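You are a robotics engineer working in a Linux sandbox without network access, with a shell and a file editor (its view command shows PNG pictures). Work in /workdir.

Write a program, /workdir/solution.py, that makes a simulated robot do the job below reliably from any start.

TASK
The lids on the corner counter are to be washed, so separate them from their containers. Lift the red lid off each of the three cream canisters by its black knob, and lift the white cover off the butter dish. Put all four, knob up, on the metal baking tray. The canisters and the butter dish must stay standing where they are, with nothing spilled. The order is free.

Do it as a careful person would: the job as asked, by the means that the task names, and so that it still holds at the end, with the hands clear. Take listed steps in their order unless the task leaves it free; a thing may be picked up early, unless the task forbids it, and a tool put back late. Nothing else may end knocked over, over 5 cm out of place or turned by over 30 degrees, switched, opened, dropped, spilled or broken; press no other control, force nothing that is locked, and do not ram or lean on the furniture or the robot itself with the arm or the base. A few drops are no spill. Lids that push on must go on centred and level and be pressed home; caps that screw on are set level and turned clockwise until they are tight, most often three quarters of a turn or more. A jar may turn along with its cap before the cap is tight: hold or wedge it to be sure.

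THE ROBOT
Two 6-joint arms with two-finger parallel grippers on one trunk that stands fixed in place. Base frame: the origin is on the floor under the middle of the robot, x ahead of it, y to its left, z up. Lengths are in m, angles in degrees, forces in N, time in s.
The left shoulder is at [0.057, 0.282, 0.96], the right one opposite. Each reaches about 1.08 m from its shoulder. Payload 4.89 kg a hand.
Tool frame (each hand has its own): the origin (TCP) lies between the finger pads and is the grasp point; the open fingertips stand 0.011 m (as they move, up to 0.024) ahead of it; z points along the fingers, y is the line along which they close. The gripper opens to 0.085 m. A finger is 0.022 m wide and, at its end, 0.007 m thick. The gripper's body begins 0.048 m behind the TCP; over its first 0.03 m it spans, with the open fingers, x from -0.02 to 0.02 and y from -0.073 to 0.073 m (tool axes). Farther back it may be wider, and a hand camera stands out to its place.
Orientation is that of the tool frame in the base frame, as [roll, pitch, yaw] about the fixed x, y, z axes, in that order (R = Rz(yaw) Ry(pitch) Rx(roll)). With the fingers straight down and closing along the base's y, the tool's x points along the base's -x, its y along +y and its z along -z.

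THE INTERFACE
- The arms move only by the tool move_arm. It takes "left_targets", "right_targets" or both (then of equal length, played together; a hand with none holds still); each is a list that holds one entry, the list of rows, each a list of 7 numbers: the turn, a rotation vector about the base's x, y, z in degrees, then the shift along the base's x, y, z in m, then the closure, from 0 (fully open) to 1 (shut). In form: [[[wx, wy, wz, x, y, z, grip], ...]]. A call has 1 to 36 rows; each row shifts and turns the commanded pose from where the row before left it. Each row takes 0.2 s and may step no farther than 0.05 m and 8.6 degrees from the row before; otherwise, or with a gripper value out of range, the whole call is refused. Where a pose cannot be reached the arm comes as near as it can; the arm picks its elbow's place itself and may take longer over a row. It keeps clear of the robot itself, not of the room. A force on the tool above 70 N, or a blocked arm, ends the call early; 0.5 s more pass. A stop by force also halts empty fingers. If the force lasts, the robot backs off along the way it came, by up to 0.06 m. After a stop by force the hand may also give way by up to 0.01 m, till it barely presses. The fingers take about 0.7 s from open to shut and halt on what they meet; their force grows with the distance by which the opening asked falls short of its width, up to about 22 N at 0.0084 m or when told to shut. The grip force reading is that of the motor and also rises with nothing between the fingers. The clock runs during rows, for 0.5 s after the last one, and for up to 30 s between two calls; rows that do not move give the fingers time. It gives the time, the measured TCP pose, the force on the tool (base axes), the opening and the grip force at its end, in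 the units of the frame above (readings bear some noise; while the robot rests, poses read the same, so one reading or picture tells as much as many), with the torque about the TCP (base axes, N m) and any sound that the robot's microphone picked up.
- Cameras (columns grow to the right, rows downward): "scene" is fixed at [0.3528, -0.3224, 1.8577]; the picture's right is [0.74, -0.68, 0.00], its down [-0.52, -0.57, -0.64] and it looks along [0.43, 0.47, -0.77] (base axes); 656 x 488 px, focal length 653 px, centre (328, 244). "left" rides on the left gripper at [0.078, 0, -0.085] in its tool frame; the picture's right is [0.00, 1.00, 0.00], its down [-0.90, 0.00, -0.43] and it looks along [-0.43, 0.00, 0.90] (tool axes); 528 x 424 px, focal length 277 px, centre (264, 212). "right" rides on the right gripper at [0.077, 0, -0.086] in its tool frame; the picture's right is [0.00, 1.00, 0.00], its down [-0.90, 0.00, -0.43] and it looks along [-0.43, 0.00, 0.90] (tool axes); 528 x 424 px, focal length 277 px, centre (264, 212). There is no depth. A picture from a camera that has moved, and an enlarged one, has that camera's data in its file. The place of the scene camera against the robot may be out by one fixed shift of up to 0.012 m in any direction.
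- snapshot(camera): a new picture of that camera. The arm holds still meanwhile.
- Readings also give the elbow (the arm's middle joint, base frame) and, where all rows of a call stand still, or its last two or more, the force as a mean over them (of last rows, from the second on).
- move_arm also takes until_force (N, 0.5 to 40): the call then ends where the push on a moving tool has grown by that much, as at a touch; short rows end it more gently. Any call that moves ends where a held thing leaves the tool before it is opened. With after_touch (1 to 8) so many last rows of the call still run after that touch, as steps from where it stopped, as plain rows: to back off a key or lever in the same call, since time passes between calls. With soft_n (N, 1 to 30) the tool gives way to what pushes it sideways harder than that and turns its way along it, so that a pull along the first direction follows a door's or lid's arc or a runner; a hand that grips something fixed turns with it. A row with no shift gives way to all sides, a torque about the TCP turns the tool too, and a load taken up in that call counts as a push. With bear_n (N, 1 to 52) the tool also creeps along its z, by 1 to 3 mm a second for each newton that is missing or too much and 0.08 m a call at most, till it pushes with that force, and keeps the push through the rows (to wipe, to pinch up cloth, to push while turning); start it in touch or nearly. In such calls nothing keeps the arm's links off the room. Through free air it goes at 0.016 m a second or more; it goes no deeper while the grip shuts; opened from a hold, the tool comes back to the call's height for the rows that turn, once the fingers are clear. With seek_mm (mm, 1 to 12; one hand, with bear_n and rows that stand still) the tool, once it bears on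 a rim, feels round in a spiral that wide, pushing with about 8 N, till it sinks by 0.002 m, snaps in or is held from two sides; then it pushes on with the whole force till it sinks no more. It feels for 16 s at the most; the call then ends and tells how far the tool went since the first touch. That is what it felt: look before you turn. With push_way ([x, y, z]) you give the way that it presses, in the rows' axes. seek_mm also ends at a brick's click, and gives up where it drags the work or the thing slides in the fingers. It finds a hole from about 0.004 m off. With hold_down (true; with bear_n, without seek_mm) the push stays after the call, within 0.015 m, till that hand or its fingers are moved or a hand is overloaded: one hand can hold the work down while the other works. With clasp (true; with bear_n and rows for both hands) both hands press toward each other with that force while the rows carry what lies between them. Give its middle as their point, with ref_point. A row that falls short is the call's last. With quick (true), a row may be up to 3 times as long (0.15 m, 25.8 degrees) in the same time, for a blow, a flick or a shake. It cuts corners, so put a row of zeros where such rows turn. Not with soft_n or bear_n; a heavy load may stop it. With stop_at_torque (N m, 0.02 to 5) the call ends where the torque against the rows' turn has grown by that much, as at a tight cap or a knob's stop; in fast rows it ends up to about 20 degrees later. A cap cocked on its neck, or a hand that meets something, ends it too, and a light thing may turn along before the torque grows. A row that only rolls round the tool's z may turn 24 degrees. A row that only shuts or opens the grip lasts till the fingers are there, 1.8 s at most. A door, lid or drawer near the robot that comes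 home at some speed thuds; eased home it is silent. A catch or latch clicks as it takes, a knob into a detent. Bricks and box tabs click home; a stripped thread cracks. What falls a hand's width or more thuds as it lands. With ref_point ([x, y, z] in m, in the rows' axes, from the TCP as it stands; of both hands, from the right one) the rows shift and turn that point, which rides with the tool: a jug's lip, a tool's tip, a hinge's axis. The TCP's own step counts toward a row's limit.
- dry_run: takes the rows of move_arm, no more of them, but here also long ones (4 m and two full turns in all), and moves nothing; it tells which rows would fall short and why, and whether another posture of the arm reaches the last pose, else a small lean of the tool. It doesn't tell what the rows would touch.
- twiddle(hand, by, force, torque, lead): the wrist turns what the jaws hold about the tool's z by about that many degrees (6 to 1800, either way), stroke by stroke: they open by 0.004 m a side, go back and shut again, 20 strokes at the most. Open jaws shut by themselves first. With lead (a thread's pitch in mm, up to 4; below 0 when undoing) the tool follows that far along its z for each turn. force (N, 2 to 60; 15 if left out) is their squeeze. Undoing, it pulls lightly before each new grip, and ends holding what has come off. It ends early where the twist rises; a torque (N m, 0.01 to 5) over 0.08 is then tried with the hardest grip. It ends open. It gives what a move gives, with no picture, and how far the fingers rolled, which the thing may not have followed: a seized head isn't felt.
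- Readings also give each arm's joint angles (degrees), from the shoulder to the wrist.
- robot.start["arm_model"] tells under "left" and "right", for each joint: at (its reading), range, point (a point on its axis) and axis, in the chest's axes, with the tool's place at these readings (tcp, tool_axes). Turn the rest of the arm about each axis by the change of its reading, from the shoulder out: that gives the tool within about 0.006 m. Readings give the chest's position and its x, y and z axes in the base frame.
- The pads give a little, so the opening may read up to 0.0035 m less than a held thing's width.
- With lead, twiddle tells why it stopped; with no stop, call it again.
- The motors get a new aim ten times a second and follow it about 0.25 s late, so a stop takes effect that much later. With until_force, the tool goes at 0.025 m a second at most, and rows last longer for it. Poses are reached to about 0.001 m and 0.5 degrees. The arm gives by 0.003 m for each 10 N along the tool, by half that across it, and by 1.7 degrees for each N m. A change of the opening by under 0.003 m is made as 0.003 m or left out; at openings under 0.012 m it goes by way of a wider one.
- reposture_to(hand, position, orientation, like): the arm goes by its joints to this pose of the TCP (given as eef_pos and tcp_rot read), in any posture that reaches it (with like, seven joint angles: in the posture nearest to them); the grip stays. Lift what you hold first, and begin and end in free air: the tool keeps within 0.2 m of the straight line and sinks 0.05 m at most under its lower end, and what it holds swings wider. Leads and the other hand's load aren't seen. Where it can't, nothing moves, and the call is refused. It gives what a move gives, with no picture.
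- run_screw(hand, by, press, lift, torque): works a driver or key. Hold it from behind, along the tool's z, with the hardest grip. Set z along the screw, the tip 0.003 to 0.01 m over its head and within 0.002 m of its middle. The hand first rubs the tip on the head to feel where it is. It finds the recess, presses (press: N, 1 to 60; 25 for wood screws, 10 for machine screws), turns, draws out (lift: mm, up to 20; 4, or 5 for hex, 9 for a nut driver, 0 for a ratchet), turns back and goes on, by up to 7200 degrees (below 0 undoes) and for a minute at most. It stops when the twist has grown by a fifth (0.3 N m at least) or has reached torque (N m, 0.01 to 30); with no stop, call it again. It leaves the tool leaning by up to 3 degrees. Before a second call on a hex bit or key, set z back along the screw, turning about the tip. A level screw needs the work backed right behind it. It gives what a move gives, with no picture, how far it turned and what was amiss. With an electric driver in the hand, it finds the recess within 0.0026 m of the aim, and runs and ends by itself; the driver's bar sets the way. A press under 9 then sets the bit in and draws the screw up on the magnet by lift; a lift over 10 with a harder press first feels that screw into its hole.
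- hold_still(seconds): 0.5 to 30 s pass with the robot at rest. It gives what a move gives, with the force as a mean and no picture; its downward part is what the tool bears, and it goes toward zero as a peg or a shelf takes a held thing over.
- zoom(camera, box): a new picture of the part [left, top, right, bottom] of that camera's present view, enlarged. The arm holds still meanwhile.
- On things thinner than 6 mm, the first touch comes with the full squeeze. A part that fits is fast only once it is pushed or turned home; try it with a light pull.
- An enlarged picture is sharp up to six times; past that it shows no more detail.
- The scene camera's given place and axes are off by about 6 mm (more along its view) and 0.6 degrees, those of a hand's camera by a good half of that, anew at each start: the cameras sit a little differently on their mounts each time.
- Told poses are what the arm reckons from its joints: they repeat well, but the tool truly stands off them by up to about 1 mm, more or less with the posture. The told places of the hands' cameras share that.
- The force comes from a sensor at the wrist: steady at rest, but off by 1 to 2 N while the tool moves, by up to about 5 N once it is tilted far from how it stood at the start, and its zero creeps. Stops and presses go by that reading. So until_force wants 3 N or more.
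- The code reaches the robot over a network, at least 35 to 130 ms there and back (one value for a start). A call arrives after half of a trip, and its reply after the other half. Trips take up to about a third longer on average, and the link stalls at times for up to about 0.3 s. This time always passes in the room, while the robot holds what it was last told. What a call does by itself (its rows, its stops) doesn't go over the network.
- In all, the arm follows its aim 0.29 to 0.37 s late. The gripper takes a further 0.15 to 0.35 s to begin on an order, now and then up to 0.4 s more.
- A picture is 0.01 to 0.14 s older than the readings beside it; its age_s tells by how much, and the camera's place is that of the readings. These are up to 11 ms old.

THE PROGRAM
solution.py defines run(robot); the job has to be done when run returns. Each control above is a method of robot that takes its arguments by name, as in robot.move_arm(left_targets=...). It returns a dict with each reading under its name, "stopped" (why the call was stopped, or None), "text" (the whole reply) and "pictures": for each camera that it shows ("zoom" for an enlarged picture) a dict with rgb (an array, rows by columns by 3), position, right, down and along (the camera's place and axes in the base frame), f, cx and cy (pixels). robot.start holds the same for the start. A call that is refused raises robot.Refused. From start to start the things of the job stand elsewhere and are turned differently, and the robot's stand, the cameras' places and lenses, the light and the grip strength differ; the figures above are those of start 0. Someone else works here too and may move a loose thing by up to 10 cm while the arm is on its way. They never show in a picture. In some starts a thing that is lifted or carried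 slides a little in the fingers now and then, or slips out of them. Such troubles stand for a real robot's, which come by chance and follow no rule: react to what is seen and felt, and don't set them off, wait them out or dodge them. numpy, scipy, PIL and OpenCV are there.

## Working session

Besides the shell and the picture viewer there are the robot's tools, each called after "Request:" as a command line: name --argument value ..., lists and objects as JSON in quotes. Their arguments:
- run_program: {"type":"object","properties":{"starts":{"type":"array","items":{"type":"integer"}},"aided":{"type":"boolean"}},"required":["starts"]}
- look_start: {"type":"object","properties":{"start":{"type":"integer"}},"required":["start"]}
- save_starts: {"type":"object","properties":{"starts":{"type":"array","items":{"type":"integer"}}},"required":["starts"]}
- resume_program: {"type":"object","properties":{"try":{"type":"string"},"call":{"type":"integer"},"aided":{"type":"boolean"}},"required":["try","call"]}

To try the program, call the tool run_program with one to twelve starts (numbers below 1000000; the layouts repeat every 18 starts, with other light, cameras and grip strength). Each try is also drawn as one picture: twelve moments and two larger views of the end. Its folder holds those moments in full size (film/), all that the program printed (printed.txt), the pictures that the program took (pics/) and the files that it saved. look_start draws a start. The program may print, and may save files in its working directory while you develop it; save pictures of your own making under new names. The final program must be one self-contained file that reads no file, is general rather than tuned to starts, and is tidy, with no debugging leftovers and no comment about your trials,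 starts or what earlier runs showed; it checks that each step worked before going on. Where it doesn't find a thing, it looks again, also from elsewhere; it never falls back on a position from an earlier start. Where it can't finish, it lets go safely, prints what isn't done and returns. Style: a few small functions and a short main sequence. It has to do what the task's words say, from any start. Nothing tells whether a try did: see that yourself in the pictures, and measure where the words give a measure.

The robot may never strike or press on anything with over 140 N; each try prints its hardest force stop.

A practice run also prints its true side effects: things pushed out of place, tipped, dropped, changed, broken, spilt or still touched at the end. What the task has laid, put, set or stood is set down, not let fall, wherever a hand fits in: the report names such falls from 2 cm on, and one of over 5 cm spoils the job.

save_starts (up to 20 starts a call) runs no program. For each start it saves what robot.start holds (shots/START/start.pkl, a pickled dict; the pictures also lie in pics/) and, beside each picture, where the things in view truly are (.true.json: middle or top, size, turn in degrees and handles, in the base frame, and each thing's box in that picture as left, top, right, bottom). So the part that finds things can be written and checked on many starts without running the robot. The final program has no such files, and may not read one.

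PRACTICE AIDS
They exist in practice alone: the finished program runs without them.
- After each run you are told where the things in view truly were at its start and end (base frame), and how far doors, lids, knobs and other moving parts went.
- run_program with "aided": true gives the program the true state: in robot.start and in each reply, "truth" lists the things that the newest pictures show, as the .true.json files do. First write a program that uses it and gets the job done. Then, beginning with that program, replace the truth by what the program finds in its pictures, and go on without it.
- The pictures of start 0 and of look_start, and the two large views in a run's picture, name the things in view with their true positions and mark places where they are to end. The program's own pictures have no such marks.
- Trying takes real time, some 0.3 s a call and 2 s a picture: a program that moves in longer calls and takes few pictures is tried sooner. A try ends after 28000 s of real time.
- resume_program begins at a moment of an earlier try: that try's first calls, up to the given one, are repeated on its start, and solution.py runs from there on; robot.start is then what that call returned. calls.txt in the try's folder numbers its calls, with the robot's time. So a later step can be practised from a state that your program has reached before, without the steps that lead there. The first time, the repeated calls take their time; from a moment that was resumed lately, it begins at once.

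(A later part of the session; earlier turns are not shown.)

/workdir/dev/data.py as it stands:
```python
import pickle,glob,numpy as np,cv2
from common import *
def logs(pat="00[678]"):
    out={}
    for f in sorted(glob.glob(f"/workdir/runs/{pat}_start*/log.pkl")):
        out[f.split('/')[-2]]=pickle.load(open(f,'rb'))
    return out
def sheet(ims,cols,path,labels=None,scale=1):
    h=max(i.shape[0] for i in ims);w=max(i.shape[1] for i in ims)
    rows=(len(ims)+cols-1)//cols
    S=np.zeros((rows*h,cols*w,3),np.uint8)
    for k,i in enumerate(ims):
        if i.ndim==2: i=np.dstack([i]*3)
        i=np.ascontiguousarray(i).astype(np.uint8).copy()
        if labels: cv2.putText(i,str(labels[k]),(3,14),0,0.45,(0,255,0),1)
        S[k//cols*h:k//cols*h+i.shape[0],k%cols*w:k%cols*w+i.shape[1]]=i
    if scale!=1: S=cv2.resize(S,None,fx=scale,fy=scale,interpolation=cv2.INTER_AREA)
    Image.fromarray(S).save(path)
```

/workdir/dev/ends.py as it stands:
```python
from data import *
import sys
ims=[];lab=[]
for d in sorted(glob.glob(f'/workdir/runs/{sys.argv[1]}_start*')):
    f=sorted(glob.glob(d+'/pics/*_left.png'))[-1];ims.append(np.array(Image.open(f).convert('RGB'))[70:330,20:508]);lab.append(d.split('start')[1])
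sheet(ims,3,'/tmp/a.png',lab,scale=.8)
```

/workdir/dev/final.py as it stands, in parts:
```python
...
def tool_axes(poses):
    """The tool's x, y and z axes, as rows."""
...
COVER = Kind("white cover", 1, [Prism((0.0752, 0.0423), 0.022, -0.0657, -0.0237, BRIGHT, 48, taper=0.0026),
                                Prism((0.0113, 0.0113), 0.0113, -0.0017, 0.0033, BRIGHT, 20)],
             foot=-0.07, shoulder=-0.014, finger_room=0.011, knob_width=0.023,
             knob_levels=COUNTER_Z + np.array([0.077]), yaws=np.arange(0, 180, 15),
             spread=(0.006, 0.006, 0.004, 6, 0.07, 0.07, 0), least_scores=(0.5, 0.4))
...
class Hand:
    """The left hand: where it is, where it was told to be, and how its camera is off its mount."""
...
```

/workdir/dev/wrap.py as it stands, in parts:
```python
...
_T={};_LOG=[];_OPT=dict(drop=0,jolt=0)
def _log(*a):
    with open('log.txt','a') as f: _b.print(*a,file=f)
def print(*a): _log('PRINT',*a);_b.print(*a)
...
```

View /tmp/a.png

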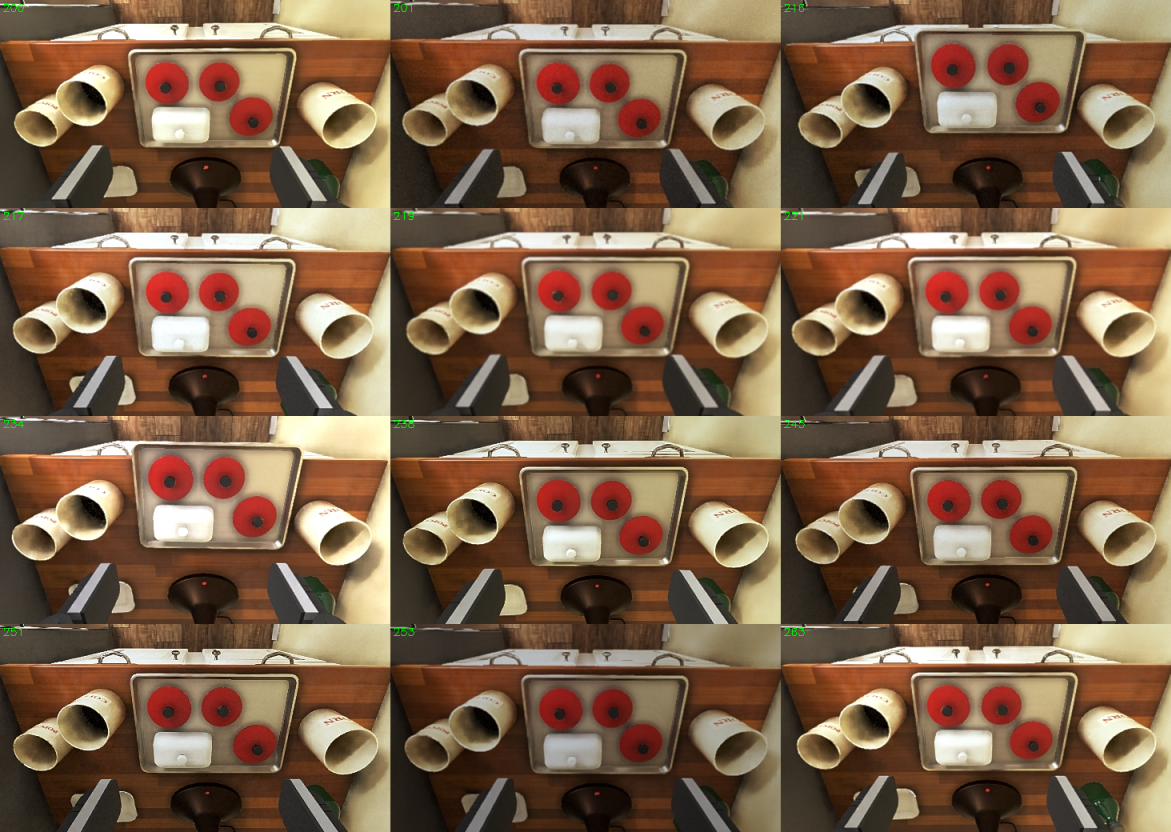

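Request:
run_program --starts '[1008,4519,7203,12961,33338,54000,77777,90005,123456,400013,654321,999990]'

```text
start 1008: the program ran to its end; ended at 243 s after 95 calls; force stops 0; side effects: none; picture: runs/016_start1008/film.png
truly, at the start (base frame, m): corn lid middle [0.68, 0.5, 1.056], turned 90.0 degrees; baking tray middle [0.625, 0.231, 0.919], turned -91.0 degrees; butter dish lid middle [0.941, -0.1, 0.954], turned -86.0 degrees; coffee lid middle [0.63, -0.05, 1.046], turned 90.0 degrees; popcorn lid middle [0.7, -0.18, 1.026], turned 90.0 degrees; coffee canister middle [0.63, -0.05, 0.97], turned -90.0 degrees; corn canister middle [0.68, 0.5, 0.975], turned -90.0 degrees; left fridge door middle [0.413, -0.504, 1.27], turned to 0.0 degrees (shut 0.0, open 110.0); popcorn canister middle [0.7, -0.18, 0.96], turned -90.0 degrees
truly, at the end (base frame, m): corn lid middle [0.672, 0.337, 0.936], turned 90.0 degrees; baking tray middle [0.625, 0.231, 0.919], turned -91.0 degrees; butter dish lid middle [0.686, 0.157, 0.951], turned -91.0 degrees; coffee lid middle [0.576, 0.123, 0.936], turned 90.0 degrees; popcorn lid middle [0.574, 0.251, 0.936], turned 89.0 degrees; coffee canister middle [0.63, -0.05, 0.97], turned -90.0 degrees; left fridge door middle [0.413, -0.504, 1.27], turned to 0.0 degrees (shut 0.0, open 110.0); popcorn canister middle [0.7, -0.18, 0.96], turned -90.0 degrees
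truly, parts that move: left fridge door turns from 0 (shut) to 110 (open) degrees: 0 at the start, 0 to 0 on the way, 0 at the end; desk lamp switch turns from 0 (shut) to 50 (open) degrees: -0 at the start, -0 to -0 on the way, -0 at the end; corner right drawer slides from 0 (shut) to 345 (open) mm: 0 at the start, 0 to 0 on the way, 0 at the end; corner left drawer slides from 0 (shut) to 345 (open) mm: 0 at the start, 0 to 0 on the way, 0 at the end
All four lids lie on the tray, knob up.

start 4519: the program ran to its end; ended at 258 s after 94 calls; force stops 0; side effects: none; picture: runs/016_start4519/film.png
truly, at the start (base frame, m): corn lid middle [0.68, 0.45, 1.056], turned 90.0 degrees; baking tray middle [0.675, 0.17, 0.919], turned -90.0 degrees; butter dish lid middle [0.941, -0.15, 0.954], turned -86.0 degrees; coffee lid middle [0.63, -0.1, 1.046], turned 90.0 degrees; popcorn lid middle [0.7, -0.23, 1.026], turned 90.0 degrees; coffee canister middle [0.63, -0.1, 0.97], turned -90.0 degrees
truly, at the end (base frame, m): corn lid middle [0.72, 0.275, 0.936], turned 89.0 degrees; baking tray middle [0.675, 0.17, 0.919], turned -90.0 degrees; butter dish lid middle [0.734, 0.092, 0.951], turned -91.0 degrees; coffee lid middle [0.626, 0.061, 0.936], turned 90.0 degrees; popcorn lid middle [0.622, 0.19, 0.936], turned 89.0 degrees; coffee canister middle [0.63, -0.1, 0.97], turned -90.0 degrees
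truly, parts that move: desk lamp switch turns from 0 (shut) to 50 (open) degrees: -0 at the start, -0 to -0 on the way, -0 at the end; corner right drawer slides from 0 (shut) to 345 (open) mm: 0 at the start, 0 to 0 on the way, 0 at the end; corner left drawer slides from 0 (shut) to 345 (open) mm: 0 at the start, 0 to 0 on the way, 0 at the end
All four lids lie on the tray, knob up.

start 7203: the program ran to its end; ended at 261 s after 95 calls; force stops 0; side effects: none; picture: runs/016_start7203/film.png
truly, at the start (base frame, m): corn lid middle [0.68, 0.45, 1.056], turned 90.0 degrees; baking tray middle [0.675, 0.17, 0.919], turned -90.0 degrees; butter dish lid middle [0.941, -0.15, 0.954], turned -86.0 degrees; coffee lid middle [0.63, -0.1, 1.046], turned 90.0 degrees; popcorn lid middle [0.7, -0.23, 1.026], turned 90.0 degrees; coffee canister middle [0.63, -0.1, 0.97], turned -90.0 degrees
truly, at the end (base frame, m): corn lid middle [0.72, 0.276, 0.936], turned 90.0 degrees; baking tray middle [0.675, 0.17, 0.919], turned -90.0 degrees; butter dish lid middle [0.736, 0.097, 0.951], turned -91.0 degrees; coffee lid middle [0.626, 0.06, 0.936], turned 91.0 degrees; popcorn lid middle [0.623, 0.189, 0.936], turned 91.0 degrees; coffee canister middle [0.63, -0.1, 0.97], turned -90.0 degrees
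truly, parts that move: desk lamp switch turns from 0 (shut) to 50 (open) degrees: -0 at the start, -0 to -0 on the way, -0 at the end; corner right drawer slides from 0 (shut) to 345 (open) mm: 0 at the start, 0 to 0 on the way, 0 at the end; corner left drawer slides from 0 (shut) to 345 (open) mm: 0 at the start, 0 to 0 on the way, 0 at the end
All four lids lie on the tray, knob up.

start 12961: the program ran to its end; ended at 262 s after 94 calls; force stops 0; side effects: none; picture: runs/016_start12961/film.png
truly, at the start (base frame, m): corn lid middle [0.68, 0.45, 1.056], turned 90.0 degrees; baking tray middle [0.675, 0.17, 0.919], turned -90.0 degrees; butter dish lid middle [0.941, -0.15, 0.954], turned -86.0 degrees; coffee lid middle [0.63, -0.1, 1.046], turned 90.0 degrees; popcorn lid middle [0.7, -0.23, 1.026], turned 90.0 degrees; corn canister middle [0.68, 0.45, 0.975], turned -90.0 degrees; coffee canister middle [0.63, -0.1, 0.97], turned -90.0 degrees
truly, at the end (base frame, m): corn lid middle [0.721, 0.273, 0.936], turned 90.0 degrees; baking tray middle [0.675, 0.17, 0.919], turned -90.0 degrees; butter dish lid middle [0.735, 0.094, 0.951], turned -91.0 degrees; coffee lid middle [0.624, 0.062, 0.936], turned 90.0 degrees; popcorn lid middle [0.625, 0.19, 0.936], turned 90.0 degrees; coffee canister middle [0.63, -0.1, 0.97], turned -90.0 degrees
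truly, parts that move: desk lamp switch turns from 0 (shut) to 50 (open) degrees: -0 at the start, -0 to -0 on the way, -0 at the end; corner right drawer slides from 0 (shut) to 345 (open) mm: 0 at the start, 0 to 0 on the way, 0 at the end; corner left drawer slides from 0 (shut) to 345 (open) mm: 0 at the start, 0 to 0 on the way, 0 at the end
All four lids lie on the tray, knob up.

start 33338: the program ran to its end; ended at 255 s after 94 calls; force stops 0; side effects: none; picture: runs/016_start33338/film.png
truly, at the start (base frame, m): corn lid middle [0.68, 0.5, 1.056], turned 90.0 degrees; baking tray middle [0.675, 0.22, 0.919], turned -90.0 degrees; butter dish lid middle [0.941, -0.1, 0.954], turned -86.0 degrees; coffee lid middle [0.63, -0.05, 1.046], turned 90.0 degrees; popcorn lid middle [0.7, -0.18, 1.026], turned 90.0 degrees; coffee canister middle [0.63, -0.05, 0.97], turned -90.0 degrees; corn canister middle [0.68, 0.5, 0.975], turned -90.0 degrees; left fridge door middle [0.413, -0.504, 1.27], turned to 0.0 degrees (shut 0.0, open 110.0)
truly, at the end (base frame, m): corn lid middle [0.721, 0.324, 0.936], turned 90.0 degrees; baking tray middle [0.675, 0.22, 0.919], turned -90.0 degrees; butter dish lid middle [0.737, 0.142, 0.951], turned -91.0 degrees; coffee lid middle [0.627, 0.109, 0.936], turned 90.0 degrees; popcorn lid middle [0.624, 0.239, 0.936], turned 90.0 degrees; coffee canister middle [0.63, -0.05, 0.97], turned -90.0 degrees; left fridge door middle [0.413, -0.504, 1.27], turned to 0.0 degrees (shut 0.0, open 110.0)
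truly, parts that move: left fridge door turns from 0 (shut) to 110 (open) degrees: 0 at the start, 0 to 0 on the way, 0 at the end; desk lamp switch turns from 0 (shut) to 50 (open) degrees: -0 at the start, -0 to -0 on the way, -0 at the end; corner right drawer slides from 0 (shut) to 345 (open) mm: 0 at the start, 0 to 0 on the way, 0 at the end; corner left drawer slides from 0 (shut) to 345 (open) mm: 0 at the start, 0 to 0 on the way, 0 at the end
All four lids lie on the tray, knob up.

start 54000: the program ran to its end; ended at 247 s after 94 calls; force stops 0; side effects: none; picture: runs/016_start54000/film.png
truly, at the start (base frame, m): corn lid middle [0.68, 0.5, 1.056], turned 90.0 degrees; baking tray middle [0.625, 0.231, 0.919], turned -91.0 degrees; butter dish lid middle [0.941, -0.1, 0.954], turned -86.0 degrees; coffee lid middle [0.63, -0.05, 1.046], turned 90.0 degrees; popcorn lid middle [0.7, -0.18, 1.026], turned 90.0 degrees; coffee canister middle [0.63, -0.05, 0.97], turned -90.0 degrees; corn canister middle [0.68, 0.5, 0.975], turned -90.0 degrees; left fridge door middle [0.413, -0.504, 1.27], turned to 0.0 degrees (shut 0.0, open 110.0); popcorn canister middle [0.7, -0.18, 0.96], turned -90.0 degrees
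truly, at the end (base frame, m): corn lid middle [0.672, 0.333, 0.936], turned 91.0 degrees; baking tray middle [0.625, 0.231, 0.919], turned -91.0 degrees; butter dish lid middle [0.686, 0.154, 0.951], turned -91.0 degrees; coffee lid middle [0.576, 0.122, 0.936], turned 90.0 degrees; popcorn lid middle [0.573, 0.253, 0.936], turned 88.0 degrees; coffee canister middle [0.629, -0.05, 0.97], turned -90.0 degrees; left fridge door middle [0.413, -0.504, 1.27], turned to 0.0 degrees (shut 0.0, open 110.0); popcorn canister middle [0.7, -0.18, 0.96], turned -90.0 degrees
truly, parts that move: left fridge door turns from 0 (shut) to 110 (open) degrees: 0 at the start, 0 to 0 on the way, 0 at the end; desk lamp switch turns from 0 (shut) to 50 (open) degrees: -0 at the start, -0 to -0 on the way, -0 at the end; corner right drawer slides from 0 (shut) to 345 (open) mm: 0 at the start, 0 to 0 on the way, 0 at the end; corner left drawer slides from 0 (shut) to 345 (open) mm: 0 at the start, 0 to 0 on the way, 0 at the end
All four lids lie on the tray, knob up.

start 77777: the program ran to its end; ended at 251 s after 95 calls; force stops 0; side effects: none; picture: runs/016_start77777/film.png
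truly, at the start (base frame, m): corn lid middle [0.68, 0.5, 1.056], turned 90.0 degrees; baking tray middle [0.675, 0.22, 0.919], turned -90.0 degrees; butter dish lid middle [0.941, -0.1, 0.954], turned -86.0 degrees; coffee lid middle [0.63, -0.05, 1.046], turned 90.0 degrees; popcorn lid middle [0.7, -0.18, 1.026], turned 90.0 degrees; coffee canister middle [0.63, -0.05, 0.97], turned -90.0 degrees; left fridge door middle [0.413, -0.504, 1.27], turned to 0.0 degrees (shut 0.0, open 110.0); popcorn canister middle [0.7, -0.18, 0.96], turned -90.0 degrees
truly, at the end (base frame, m): corn lid middle [0.717, 0.322, 0.936], turned 90.0 degrees; baking tray middle [0.675, 0.22, 0.919], turned -90.0 degrees; butter dish lid middle [0.733, 0.146, 0.951], turned -91.0 degrees; coffee lid middle [0.626, 0.112, 0.936], turned 90.0 degrees; popcorn lid middle [0.624, 0.241, 0.936], turned 90.0 degrees; coffee canister middle [0.631, -0.05, 0.97], turned -90.0 degrees; left fridge door middle [0.413, -0.504, 1.27], turned to 0.0 degrees (shut 0.0, open 110.0); popcorn canister middle [0.7, -0.18, 0.96], turned -90.0 degrees
truly, parts that move: left fridge door turns from 0 (shut) to 110 (open) degrees: 0 at the start, 0 to 0 on the way, 0 at the end; desk lamp switch turns from 0 (shut) to 50 (open) degrees: -0 at the start, -0 to -0 on the way, -0 at the end; corner right drawer slides from 0 (shut) to 345 (open) mm: 0 at the start, 0 to 0 on the way, 0 at the end; corner left drawer slides from 0 (shut) to 345 (open) mm: 0 at the start, 0 to 0 on the way, 0 at the end
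All four lids lie on the tray, knob up.

start 90005: the program ran to its end; ended at 253 s after 94 calls; force stops 0; side effects: none; picture: runs/016_start90005/film.png
truly, at the start (base frame, m): corn lid middle [0.68, 0.45, 1.056], turned 90.0 degrees; baking tray middle [0.675, 0.17, 0.919], turned -90.0 degrees; butter dish lid middle [0.941, -0.15, 0.954], turned -86.0 degrees; coffee lid middle [0.63, -0.1, 1.046], turned 90.0 degrees; popcorn lid middle [0.7, -0.23, 1.026], turned 90.0 degrees; corn canister middle [0.68, 0.45, 0.975], turned -90.0 degrees; coffee canister middle [0.63, -0.1, 0.97], turned -90.0 degrees; left fridge door middle [0.413, -0.554, 1.27], turned to 0.0 degrees (shut 0.0, open 110.0)
truly, at the end (base frame, m): corn lid middle [0.72, 0.275, 0.936], turned 90.0 degrees; baking tray middle [0.675, 0.17, 0.919], turned -90.0 degrees; butter dish lid middle [0.737, 0.093, 0.951], turned -90.0 degrees; coffee lid middle [0.625, 0.06, 0.936], turned 90.0 degrees; popcorn lid middle [0.624, 0.189, 0.936], turned 90.0 degrees; coffee canister middle [0.63, -0.1, 0.97], turned -90.0 degrees; left fridge door middle [0.413, -0.554, 1.27], turned to 0.0 degrees (shut 0.0, open 110.0)
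truly, parts that move: left fridge door turns from 0 (shut) to 110 (open) degrees: 0 at the start, 0 to 0 on the way, 0 at the end; desk lamp switch turns from 0 (shut) to 50 (open) degrees: -0 at the start, -0 to -0 on the way, -0 at the end; corner right drawer slides from 0 (shut) to 345 (open) mm: 0 at the start, 0 to 0 on the way, 0 at the end; corner left drawer slides from 0 (shut) to 345 (open) mm: 0 at the start, 0 to 0 on the way, 0 at the end
All four lids lie on the tray, knob up.

start 123456: the program ran to its end; ended at 293 s after 113 calls; force stops 0; side effects: none; picture: runs/016_start123456/film.png
truly, at the start (base frame, m): corn lid middle [0.68, 0.5, 1.056], turned 90.0 degrees; baking tray middle [0.675, 0.22, 0.919], turned -90.0 degrees; butter dish lid middle [0.941, -0.1, 0.954], turned -86.0 degrees; coffee lid middle [0.63, -0.05, 1.046], turned 90.0 degrees; popcorn lid middle [0.7, -0.18, 1.026], turned 90.0 degrees; coffee canister middle [0.63, -0.05, 0.97], turned -90.0 degrees; popcorn canister middle [0.7, -0.18, 0.96], turned -90.0 degrees; left fridge door middle [0.413, -0.504, 1.27], turned to 0.0 degrees (shut 0.0, open 110.0)
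truly, at the end (base frame, m): corn lid middle [0.718, 0.322, 0.936], turned 90.0 degrees; baking tray middle [0.675, 0.22, 0.919], turned -90.0 degrees; butter dish lid middle [0.74, 0.149, 0.951], turned -91.0 degrees; coffee lid middle [0.624, 0.108, 0.936], turned 91.0 degrees; popcorn lid middle [0.622, 0.238, 0.936], turned 90.0 degrees; coffee canister middle [0.63, -0.05, 0.97], turned -90.0 degrees; popcorn canister middle [0.7, -0.18, 0.96], turned -90.0 degrees; left fridge door middle [0.413, -0.504, 1.27], turned to 0.0 degrees (shut 0.0, open 110.0)
truly, parts that move: left fridge door turns from 0 (shut) to 110 (open) degrees: 0 at the start, 0 to 0 on the way, 0 at the end; desk lamp switch turns from 0 (shut) to 50 (open) degrees: -0 at the start, -0 to -0 on the way, -0 at the end; corner right drawer slides from 0 (shut) to 345 (open) mm: 0 at the start, 0 to 0 on the way, 0 at the end; corner left drawer slides from 0 (shut) to 345 (open) mm: 0 at the start, 0 to 0 on the way, 0 at the end
Looking again: the lid slipped out of the fingers
All four lids lie on the tray, knob up.

start 400013: the program ran to its end; ended at 252 s after 95 calls; force stops 0; side effects: none; picture: runs/016_start400013/film.png
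truly, at the start (base frame, m): corn lid middle [0.68, 0.5, 1.056], turned 90.0 degrees; baking tray middle [0.675, 0.22, 0.919], turned -90.0 degrees; butter dish lid middle [0.941, -0.1, 0.954], turned -86.0 degrees; coffee lid middle [0.63, -0.05, 1.046], turned 90.0 degrees; popcorn lid middle [0.7, -0.18, 1.026], turned 90.0 degrees; corn canister middle [0.68, 0.5, 0.975], turned -90.0 degrees; coffee canister middle [0.63, -0.05, 0.97], turned -90.0 degrees; left fridge door middle [0.413, -0.504, 1.27], turned to 0.0 degrees (shut 0.0, open 110.0)
truly, at the end (base frame, m): corn lid middle [0.72, 0.322, 0.936], turned 90.0 degrees; baking tray middle [0.675, 0.22, 0.919], turned -90.0 degrees; butter dish lid middle [0.735, 0.144, 0.951], turned -91.0 degrees; coffee lid middle [0.626, 0.109, 0.936], turned 90.0 degrees; popcorn lid middle [0.623, 0.24, 0.936], turned 87.0 degrees; coffee canister middle [0.63, -0.05, 0.97], turned -90.0 degrees; left fridge door middle [0.413, -0.504, 1.27], turned to 0.0 degrees (shut 0.0, open 110.0)
truly, parts that move: left fridge door turns from 0 (shut) to 110 (open) degrees: 0 at the start, 0 to 0 on the way, 0 at the end; desk lamp switch turns from 0 (shut) to 50 (open) degrees: -0 at the start, -0 to -0 on the way, -0 at the end; corner right drawer slides from 0 (shut) to 345 (open) mm: 0 at the start, 0 to 0 on the way, 0 at the end; corner left drawer slides from 0 (shut) to 345 (open) mm: 0 at the start, 0 to 0 on the way, 0 at the end
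All four lids lie on the tray, knob up.

start 654321: the program ran to its end; ended at 359 s after 133 calls; force stops 0; side effects: none; picture: runs/016_start654321/film.png
truly, at the start (base frame, m): corn lid middle [0.68, 0.45, 1.056], turned 90.0 degrees; baking tray middle [0.675, 0.17, 0.919], turned -90.0 degrees; butter dish lid middle [0.941, -0.15, 0.954], turned -86.0 degrees; coffee lid middle [0.63, -0.1, 1.046], turned 90.0 degrees; popcorn lid middle [0.7, -0.23, 1.026], turned 90.0 degrees; left fridge door middle [0.413, -0.554, 1.27], turned to 0.0 degrees (shut 0.0, open 110.0); coffee canister middle [0.63, -0.1, 0.97], turned -90.0 degrees
truly, at the end (base frame, m): corn lid middle [0.719, 0.275, 0.936], turned 90.0 degrees; baking tray middle [0.675, 0.17, 0.919], turned -90.0 degrees; butter dish lid middle [0.733, 0.104, 0.951], turned -90.0 degrees; coffee lid middle [0.624, 0.061, 0.936], turned 90.0 degrees; popcorn lid middle [0.623, 0.189, 0.936], turned 90.0 degrees; left fridge door middle [0.413, -0.554, 1.27], turned to 0.0 degrees (shut 0.0, open 110.0); coffee canister middle [0.63, -0.1, 0.97], turned -90.0 degrees
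truly, parts that move: left fridge door turns from 0 (shut) to 110 (open) degrees: 0 at the start, 0 to 0 on the way, 0 at the end; desk lamp switch turns from 0 (shut) to 50 (open) degrees: -0 at the start, -0 to -0 on the way, -0 at the end; corner right drawer slides from 0 (shut) to 345 (open) mm: 0 at the start, 0 to 0 on the way, 0 at the end; corner left drawer slides from 0 (shut) to 345 (open) mm: 0 at the start, 0 to 0 on the way, 0 at the end
Looking again: the lid slipped out of the fingers
Looking again: the lid slipped out of the fingers
All four lids lie on the tray, knob up.

start 999990: the program ran to its end; ended at 254 s after 94 calls; force stops 0; side effects: none; picture: runs/016_start999990/film.png
truly, at the start (base frame, m): corn lid middle [0.68, 0.5, 1.056], turned 90.0 degrees; baking tray middle [0.625, 0.231, 0.919], turned -91.0 degrees; butter dish lid middle [0.941, -0.1, 0.954], turned -86.0 degrees; coffee lid middle [0.63, -0.05, 1.046], turned 90.0 degrees; popcorn lid middle [0.7, -0.18, 1.026], turned 90.0 degrees; coffee canister middle [0.63, -0.05, 0.97], turned -90.0 degrees; left fridge door middle [0.413, -0.504, 1.27], turned to 0.0 degrees (shut 0.0, open 110.0); popcorn canister middle [0.7, -0.18, 0.96], turned -90.0 degrees
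truly, at the end (base frame, m): corn lid middle [0.671, 0.334, 0.936], turned 90.0 degrees; baking tray middle [0.625, 0.231, 0.919], turned -91.0 degrees; butter dish lid middle [0.684, 0.152, 0.951], turned -91.0 degrees; coffee lid middle [0.573, 0.121, 0.936], turned 90.0 degrees; popcorn lid middle [0.572, 0.25, 0.936], turned 90.0 degrees; coffee canister middle [0.63, -0.051, 0.97], turned -90.0 degrees; left fridge door middle [0.413, -0.504, 1.27], turned to 0.0 degrees (shut 0.0, open 110.0); popcorn canister middle [0.699, -0.181, 0.96], turned -90.0 degrees
truly, parts that move: left fridge door turns from 0 (shut) to 110 (open) degrees: 0 at the start, 0 to 0 on the way, 0 at the end; desk lamp switch turns from 0 (shut) to 50 (open) degrees: -0 at the start, -0 to -0 on the way, -0 at the end; corner right drawer slides from 0 (shut) to 345 (open) mm: 0 at the start, 0 to 0 on the way, 0 at the end; corner left drawer slides from 0 (shut) to 345 (open) mm: 0 at the start, 0 to 0 on the way, 0 at the end
All four lids lie on the tray, knob up.
```

```bash
cd /workdir/dev && python ends.py 016 && python - <<'EOF'
from data import *
import json
ims=[];lab=[]
for s in (123456,654321):
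    d=f'/workdir/runs/016_start{s}';fs=sorted(glob.glob(d+'/pics/*_left.json'));n=0
    for f in fs[1:]:
        j=json.load(open(f));p=np.array(j['position'])
        if p[2]>1.43:
            n+=1
            if n>=5: ims.append(np.array(Image.open(f[:-4]+'png').convert('RGB'))[70:350,20:508]);lab.append(f'{s} look {n}')
print(lab);sheet(ims,3,'/tmp/b.png',lab,scale=.8)
EOF
cmp final.py ../solution.py && echo same
```

```text
['123456 look 5', '123456 look 6', '123456 look 7', '123456 look 8', '654321 look 5', '654321 look 6', '654321 look 7', '654321 look 8', '654321 look 9']
same
```

View /tmp/a.png

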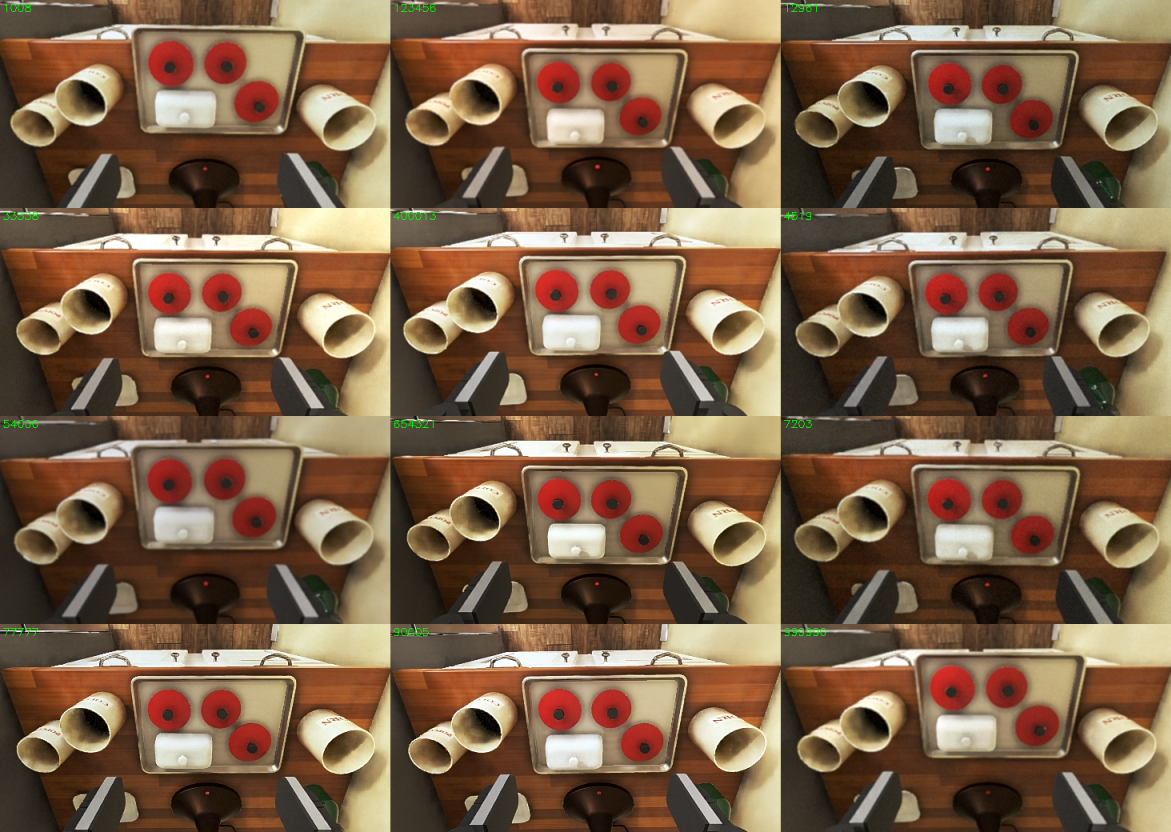

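View /tmp/b.png

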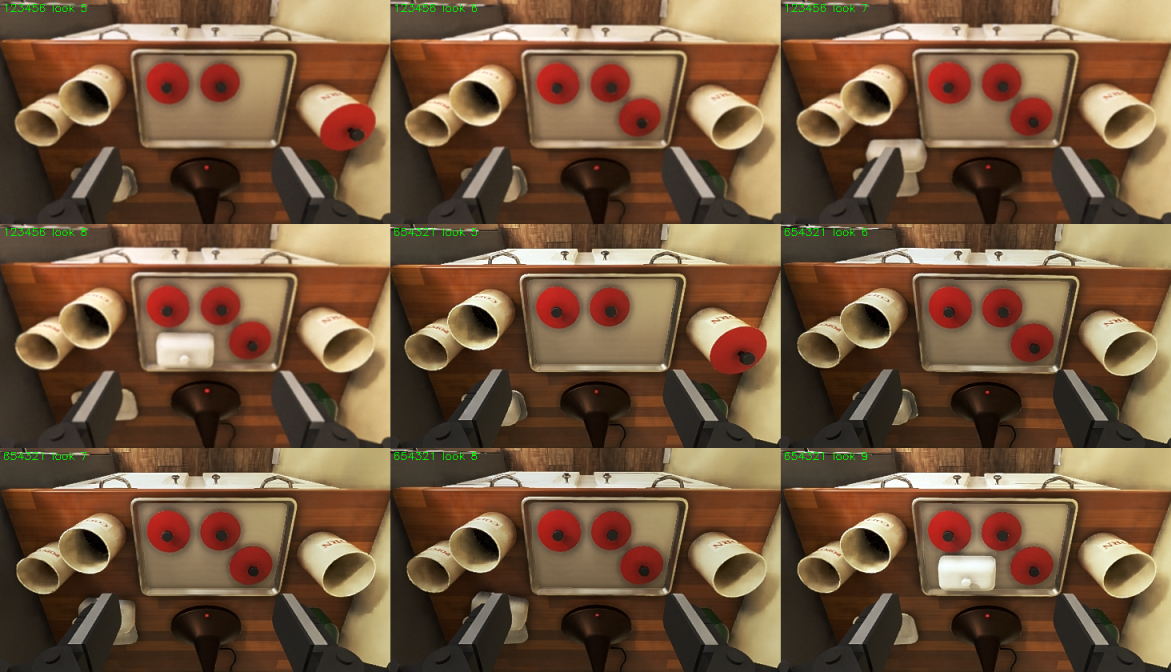

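```bash
cd /workdir/dev && cat > gripl.py <<'EOF'

_gr=grasp
def grasp(hand,lid,take):
    _gr(hand,lid,take)
    c=[t for n,t in _T.items() if 'lid' in n and ('butter' in n)==(lid.kind is COVER)]
    t=min(c,key=lambda t:np.linalg.norm(t['handles'][0]-lid.lie[:3]))
    _log('  GRIP',t['name'][:3],'knob in tool mm',(1000*tool_axes(hand.pose)@(t['handles'][0]-hand.pose[:3])).round(1),'w',hand.opening,'force',_OPT['ff'],'tilt',hand.pose[4].round())
_rd=Hand.read
def _read(s,reply): _rd(s,reply);_OPT['ff']=reply['left_finger_force']
Hand.read=_read
EOF
cat final.py wrap.py gripl.py > ../solution.py
```

```text
(no output)
```

Request:
run_program --starts '[654321,123456,33338]' --aided true

```text
start 654321: the program ran to its end; ended at 245 s after 94 calls; force stops 0; side effects: none; picture: runs/017_start654321/film.png
truly, at the start (base frame, m): corn lid middle [0.68, 0.45, 1.056], turned 90.0 degrees; baking tray middle [0.675, 0.17, 0.919], turned -90.0 degrees; butter dish lid middle [0.941, -0.15, 0.954], turned -86.0 degrees; coffee lid middle [0.63, -0.1, 1.046], turned 90.0 degrees; popcorn lid middle [0.7, -0.23, 1.026], turned 90.0 degrees; left fridge door middle [0.413, -0.554, 1.27], turned to 0.0 degrees (shut 0.0, open 110.0); coffee canister middle [0.63, -0.1, 0.97], turned -90.0 degrees
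truly, at the end (base frame, m): corn lid middle [0.717, 0.277, 0.936], turned 90.0 degrees; baking tray middle [0.675, 0.17, 0.919], turned -90.0 degrees; butter dish lid middle [0.733, 0.095, 0.951], turned -91.0 degrees; coffee lid middle [0.624, 0.061, 0.936], turned 90.0 degrees; popcorn lid middle [0.621, 0.19, 0.936], turned 89.0 degrees; left fridge door middle [0.413, -0.554, 1.27], turned to 0.0 degrees (shut 0.0, open 110.0); coffee canister middle [0.63, -0.1, 0.97], turned -90.0 degrees
truly, parts that move: left fridge door turns from 0 (shut) to 110 (open) degrees: 0 at the start, 0 to 0 on the way, 0 at the end; desk lamp switch turns from 0 (shut) to 50 (open) degrees: -0 at the start, -0 to -0 on the way, -0 at the end; corner right drawer slides from 0 (shut) to 345 (open) mm: 0 at the start, 0 to 0 on the way, 0 at the end; corner left drawer slides from 0 (shut) to 345 (open) mm: 0 at the start, 0 to 0 on the way, 0 at the end
All four lids lie on the tray, knob up.

start 123456: the program ran to its end; ended at 236 s after 94 calls; force stops 0; side effects: none; picture: runs/017_start123456/film.png
truly, at the start (base frame, m): corn lid middle [0.68, 0.5, 1.056], turned 90.0 degrees; baking tray middle [0.675, 0.22, 0.919], turned -90.0 degrees; butter dish lid middle [0.941, -0.1, 0.954], turned -86.0 degrees; coffee lid middle [0.63, -0.05, 1.046], turned 90.0 degrees; popcorn lid middle [0.7, -0.18, 1.026], turned 90.0 degrees; coffee canister middle [0.63, -0.05, 0.97], turned -90.0 degrees; popcorn canister middle [0.7, -0.18, 0.96], turned -90.0 degrees; left fridge door middle [0.413, -0.504, 1.27], turned to 0.0 degrees (shut 0.0, open 110.0)
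truly, at the end (base frame, m): corn lid middle [0.718, 0.326, 0.936], turned 92.0 degrees; baking tray middle [0.675, 0.22, 0.919], turned -90.0 degrees; butter dish lid middle [0.737, 0.144, 0.951], turned -90.0 degrees; coffee lid middle [0.626, 0.11, 0.936], turned 90.0 degrees; popcorn lid middle [0.625, 0.24, 0.936], turned 90.0 degrees; coffee canister middle [0.63, -0.05, 0.97], turned -90.0 degrees; popcorn canister middle [0.7, -0.18, 0.96], turned -90.0 degrees; left fridge door middle [0.413, -0.504, 1.27], turned to 0.0 degrees (shut 0.0, open 110.0)
truly, parts that move: left fridge door turns from 0 (shut) to 110 (open) degrees: 0 at the start, 0 to 0 on the way, 0 at the end; desk lamp switch turns from 0 (shut) to 50 (open) degrees: -0 at the start, -0 to -0 on the way, -0 at the end; corner right drawer slides from 0 (shut) to 345 (open) mm: 0 at the start, 0 to 0 on the way, 0 at the end; corner left drawer slides from 0 (shut) to 345 (open) mm: 0 at the start, 0 to 0 on the way, 0 at the end
All four lids lie on the tray, knob up.

start 33338: the program ran to its end; ended at 255 s after 94 calls; force stops 0; side effects: none; picture: runs/017_start33338/film.png
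truly, at the start (base frame, m): corn lid middle [0.68, 0.5, 1.056], turned 90.0 degrees; baking tray middle [0.675, 0.22, 0.919], turned -90.0 degrees; butter dish lid middle [0.941, -0.1, 0.954], turned -86.0 degrees; coffee lid middle [0.63, -0.05, 1.046], turned 90.0 degrees; popcorn lid middle [0.7, -0.18, 1.026], turned 90.0 degrees; coffee canister middle [0.63, -0.05, 0.97], turned -90.0 degrees; corn canister middle [0.68, 0.5, 0.975], turned -90.0 degrees; left fridge door middle [0.413, -0.504, 1.27], turned to 0.0 degrees (shut 0.0, open 110.0)
truly, at the end (base frame, m): corn lid middle [0.721, 0.324, 0.936], turned 90.0 degrees; baking tray middle [0.675, 0.22, 0.919], turned -90.0 degrees; butter dish lid middle [0.737, 0.143, 0.951], turned -90.0 degrees; coffee lid middle [0.626, 0.111, 0.936], turned 89.0 degrees; popcorn lid middle [0.623, 0.239, 0.936], turned 90.0 degrees; coffee canister middle [0.63, -0.05, 0.97], turned -90.0 degrees; left fridge door middle [0.413, -0.504, 1.27], turned to 0.0 degrees (shut 0.0, open 110.0)
truly, parts that move: left fridge door turns from 0 (shut) to 110 (open) degrees: 0 at the start, 0 to 0 on the way, 0 at the end; desk lamp switch turns from 0 (shut) to 50 (open) degrees: -0 at the start, -0 to -0 on the way, -0 at the end; corner right drawer slides from 0 (shut) to 345 (open) mm: 0 at the start, 0 to 0 on the way, 0 at the end; corner left drawer slides from 0 (shut) to 345 (open) mm: 0 at the start, 0 to 0 on the way, 0 at the end
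All four lids lie on the tray, knob up.
```

```bash
cd /workdir && cp dev/final.py solution.py; for s in 654321 123456 33338; do echo == $s; grep -E "GRIP|left the tool|PRINT|DOWN" runs/017_start$s/log.txt | cut -c1-170; done
```

```text
== 654321
  GRIP pop knob in tool mm [-0.9 -0.4  8.7] w 0.0267 force 22.6 tilt 25.0
  DOWN 3.0 mm, w 0.0267
  GRIP cof knob in tool mm [1.8 0.1 6.5] w 0.0273 force 23.0 tilt 20.0
  DOWN -2.6 mm, w 0.0273
  GRIP cor knob in tool mm [-0.2 -0.1  7.4] w 0.0273 force 22.9 tilt 25.0
  DOWN -1.4 mm, w 0.0273
  GRIP but knob in tool mm [-1.3 -0.6 16.8] w 0.0235 force 22.8 tilt 60.0
  DOWN 3.3 mm, w 0.0235
PRINT All four lids lie on the tray, knob up.
== 123456
  GRIP pop knob in tool mm [ 2.  -0.1  8.1] w 0.0272 force 31.9 tilt 25.0
  DOWN -1.4 mm, w 0.0272
  GRIP cof knob in tool mm [3.7 0.2 6. ] w 0.0272 force 32.2 tilt 20.0
  DOWN -3.2 mm, w 0.0272
  GRIP cor knob in tool mm [0.5 0.1 4.7] w 0.0272 force 32.0 tilt 20.0
  DOWN -3.5 mm, w 0.0272
  GRIP but knob in tool mm [-0.3 -0.1 19.4] w 0.0232 force 32.1 tilt 60.0
  DOWN 0.2 mm, w 0.0232
PRINT All four lids lie on the tray, knob up.
== 33338
  GRIP pop knob in tool mm [-4.  -0.  10.5] w 0.0273 force 21.8 tilt 25.0
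  DOWN 3.1 mm, w 0.0273
  GRIP cof knob in tool mm [-0.5  0.1  4.6] w 0.0273 force 21.5 tilt 20.0
  DOWN -3.1 mm, w 0.0273
  GRIP cor knob in tool mm [-1.3 -0.6  5. ] w 0.0268 force 21.3 tilt 20.0
  DOWN -3.2 mm, w 0.0268
  GRIP but knob in tool mm [-4.4  0.2 17.5] w 0.0231 force 22.0 tilt 60.0
  DOWN 2.4 mm, w 0.0231
PRINT All four lids lie on the tray, knob up.
```

```bash
cd /workdir && cmp dev/final.py solution.py && cmp solution.py runs/016_start1008/solution.py && echo "final file in place"; grep -n "^import\|^from" solution.py
```

```text
final file in place
9:import copy
10:import itertools
11:from dataclasses import dataclass, field
13:import cv2
14:import numpy as np
15:from scipy.optimize import least_squares
16:from scipy.spatial.transform import Rotation
```

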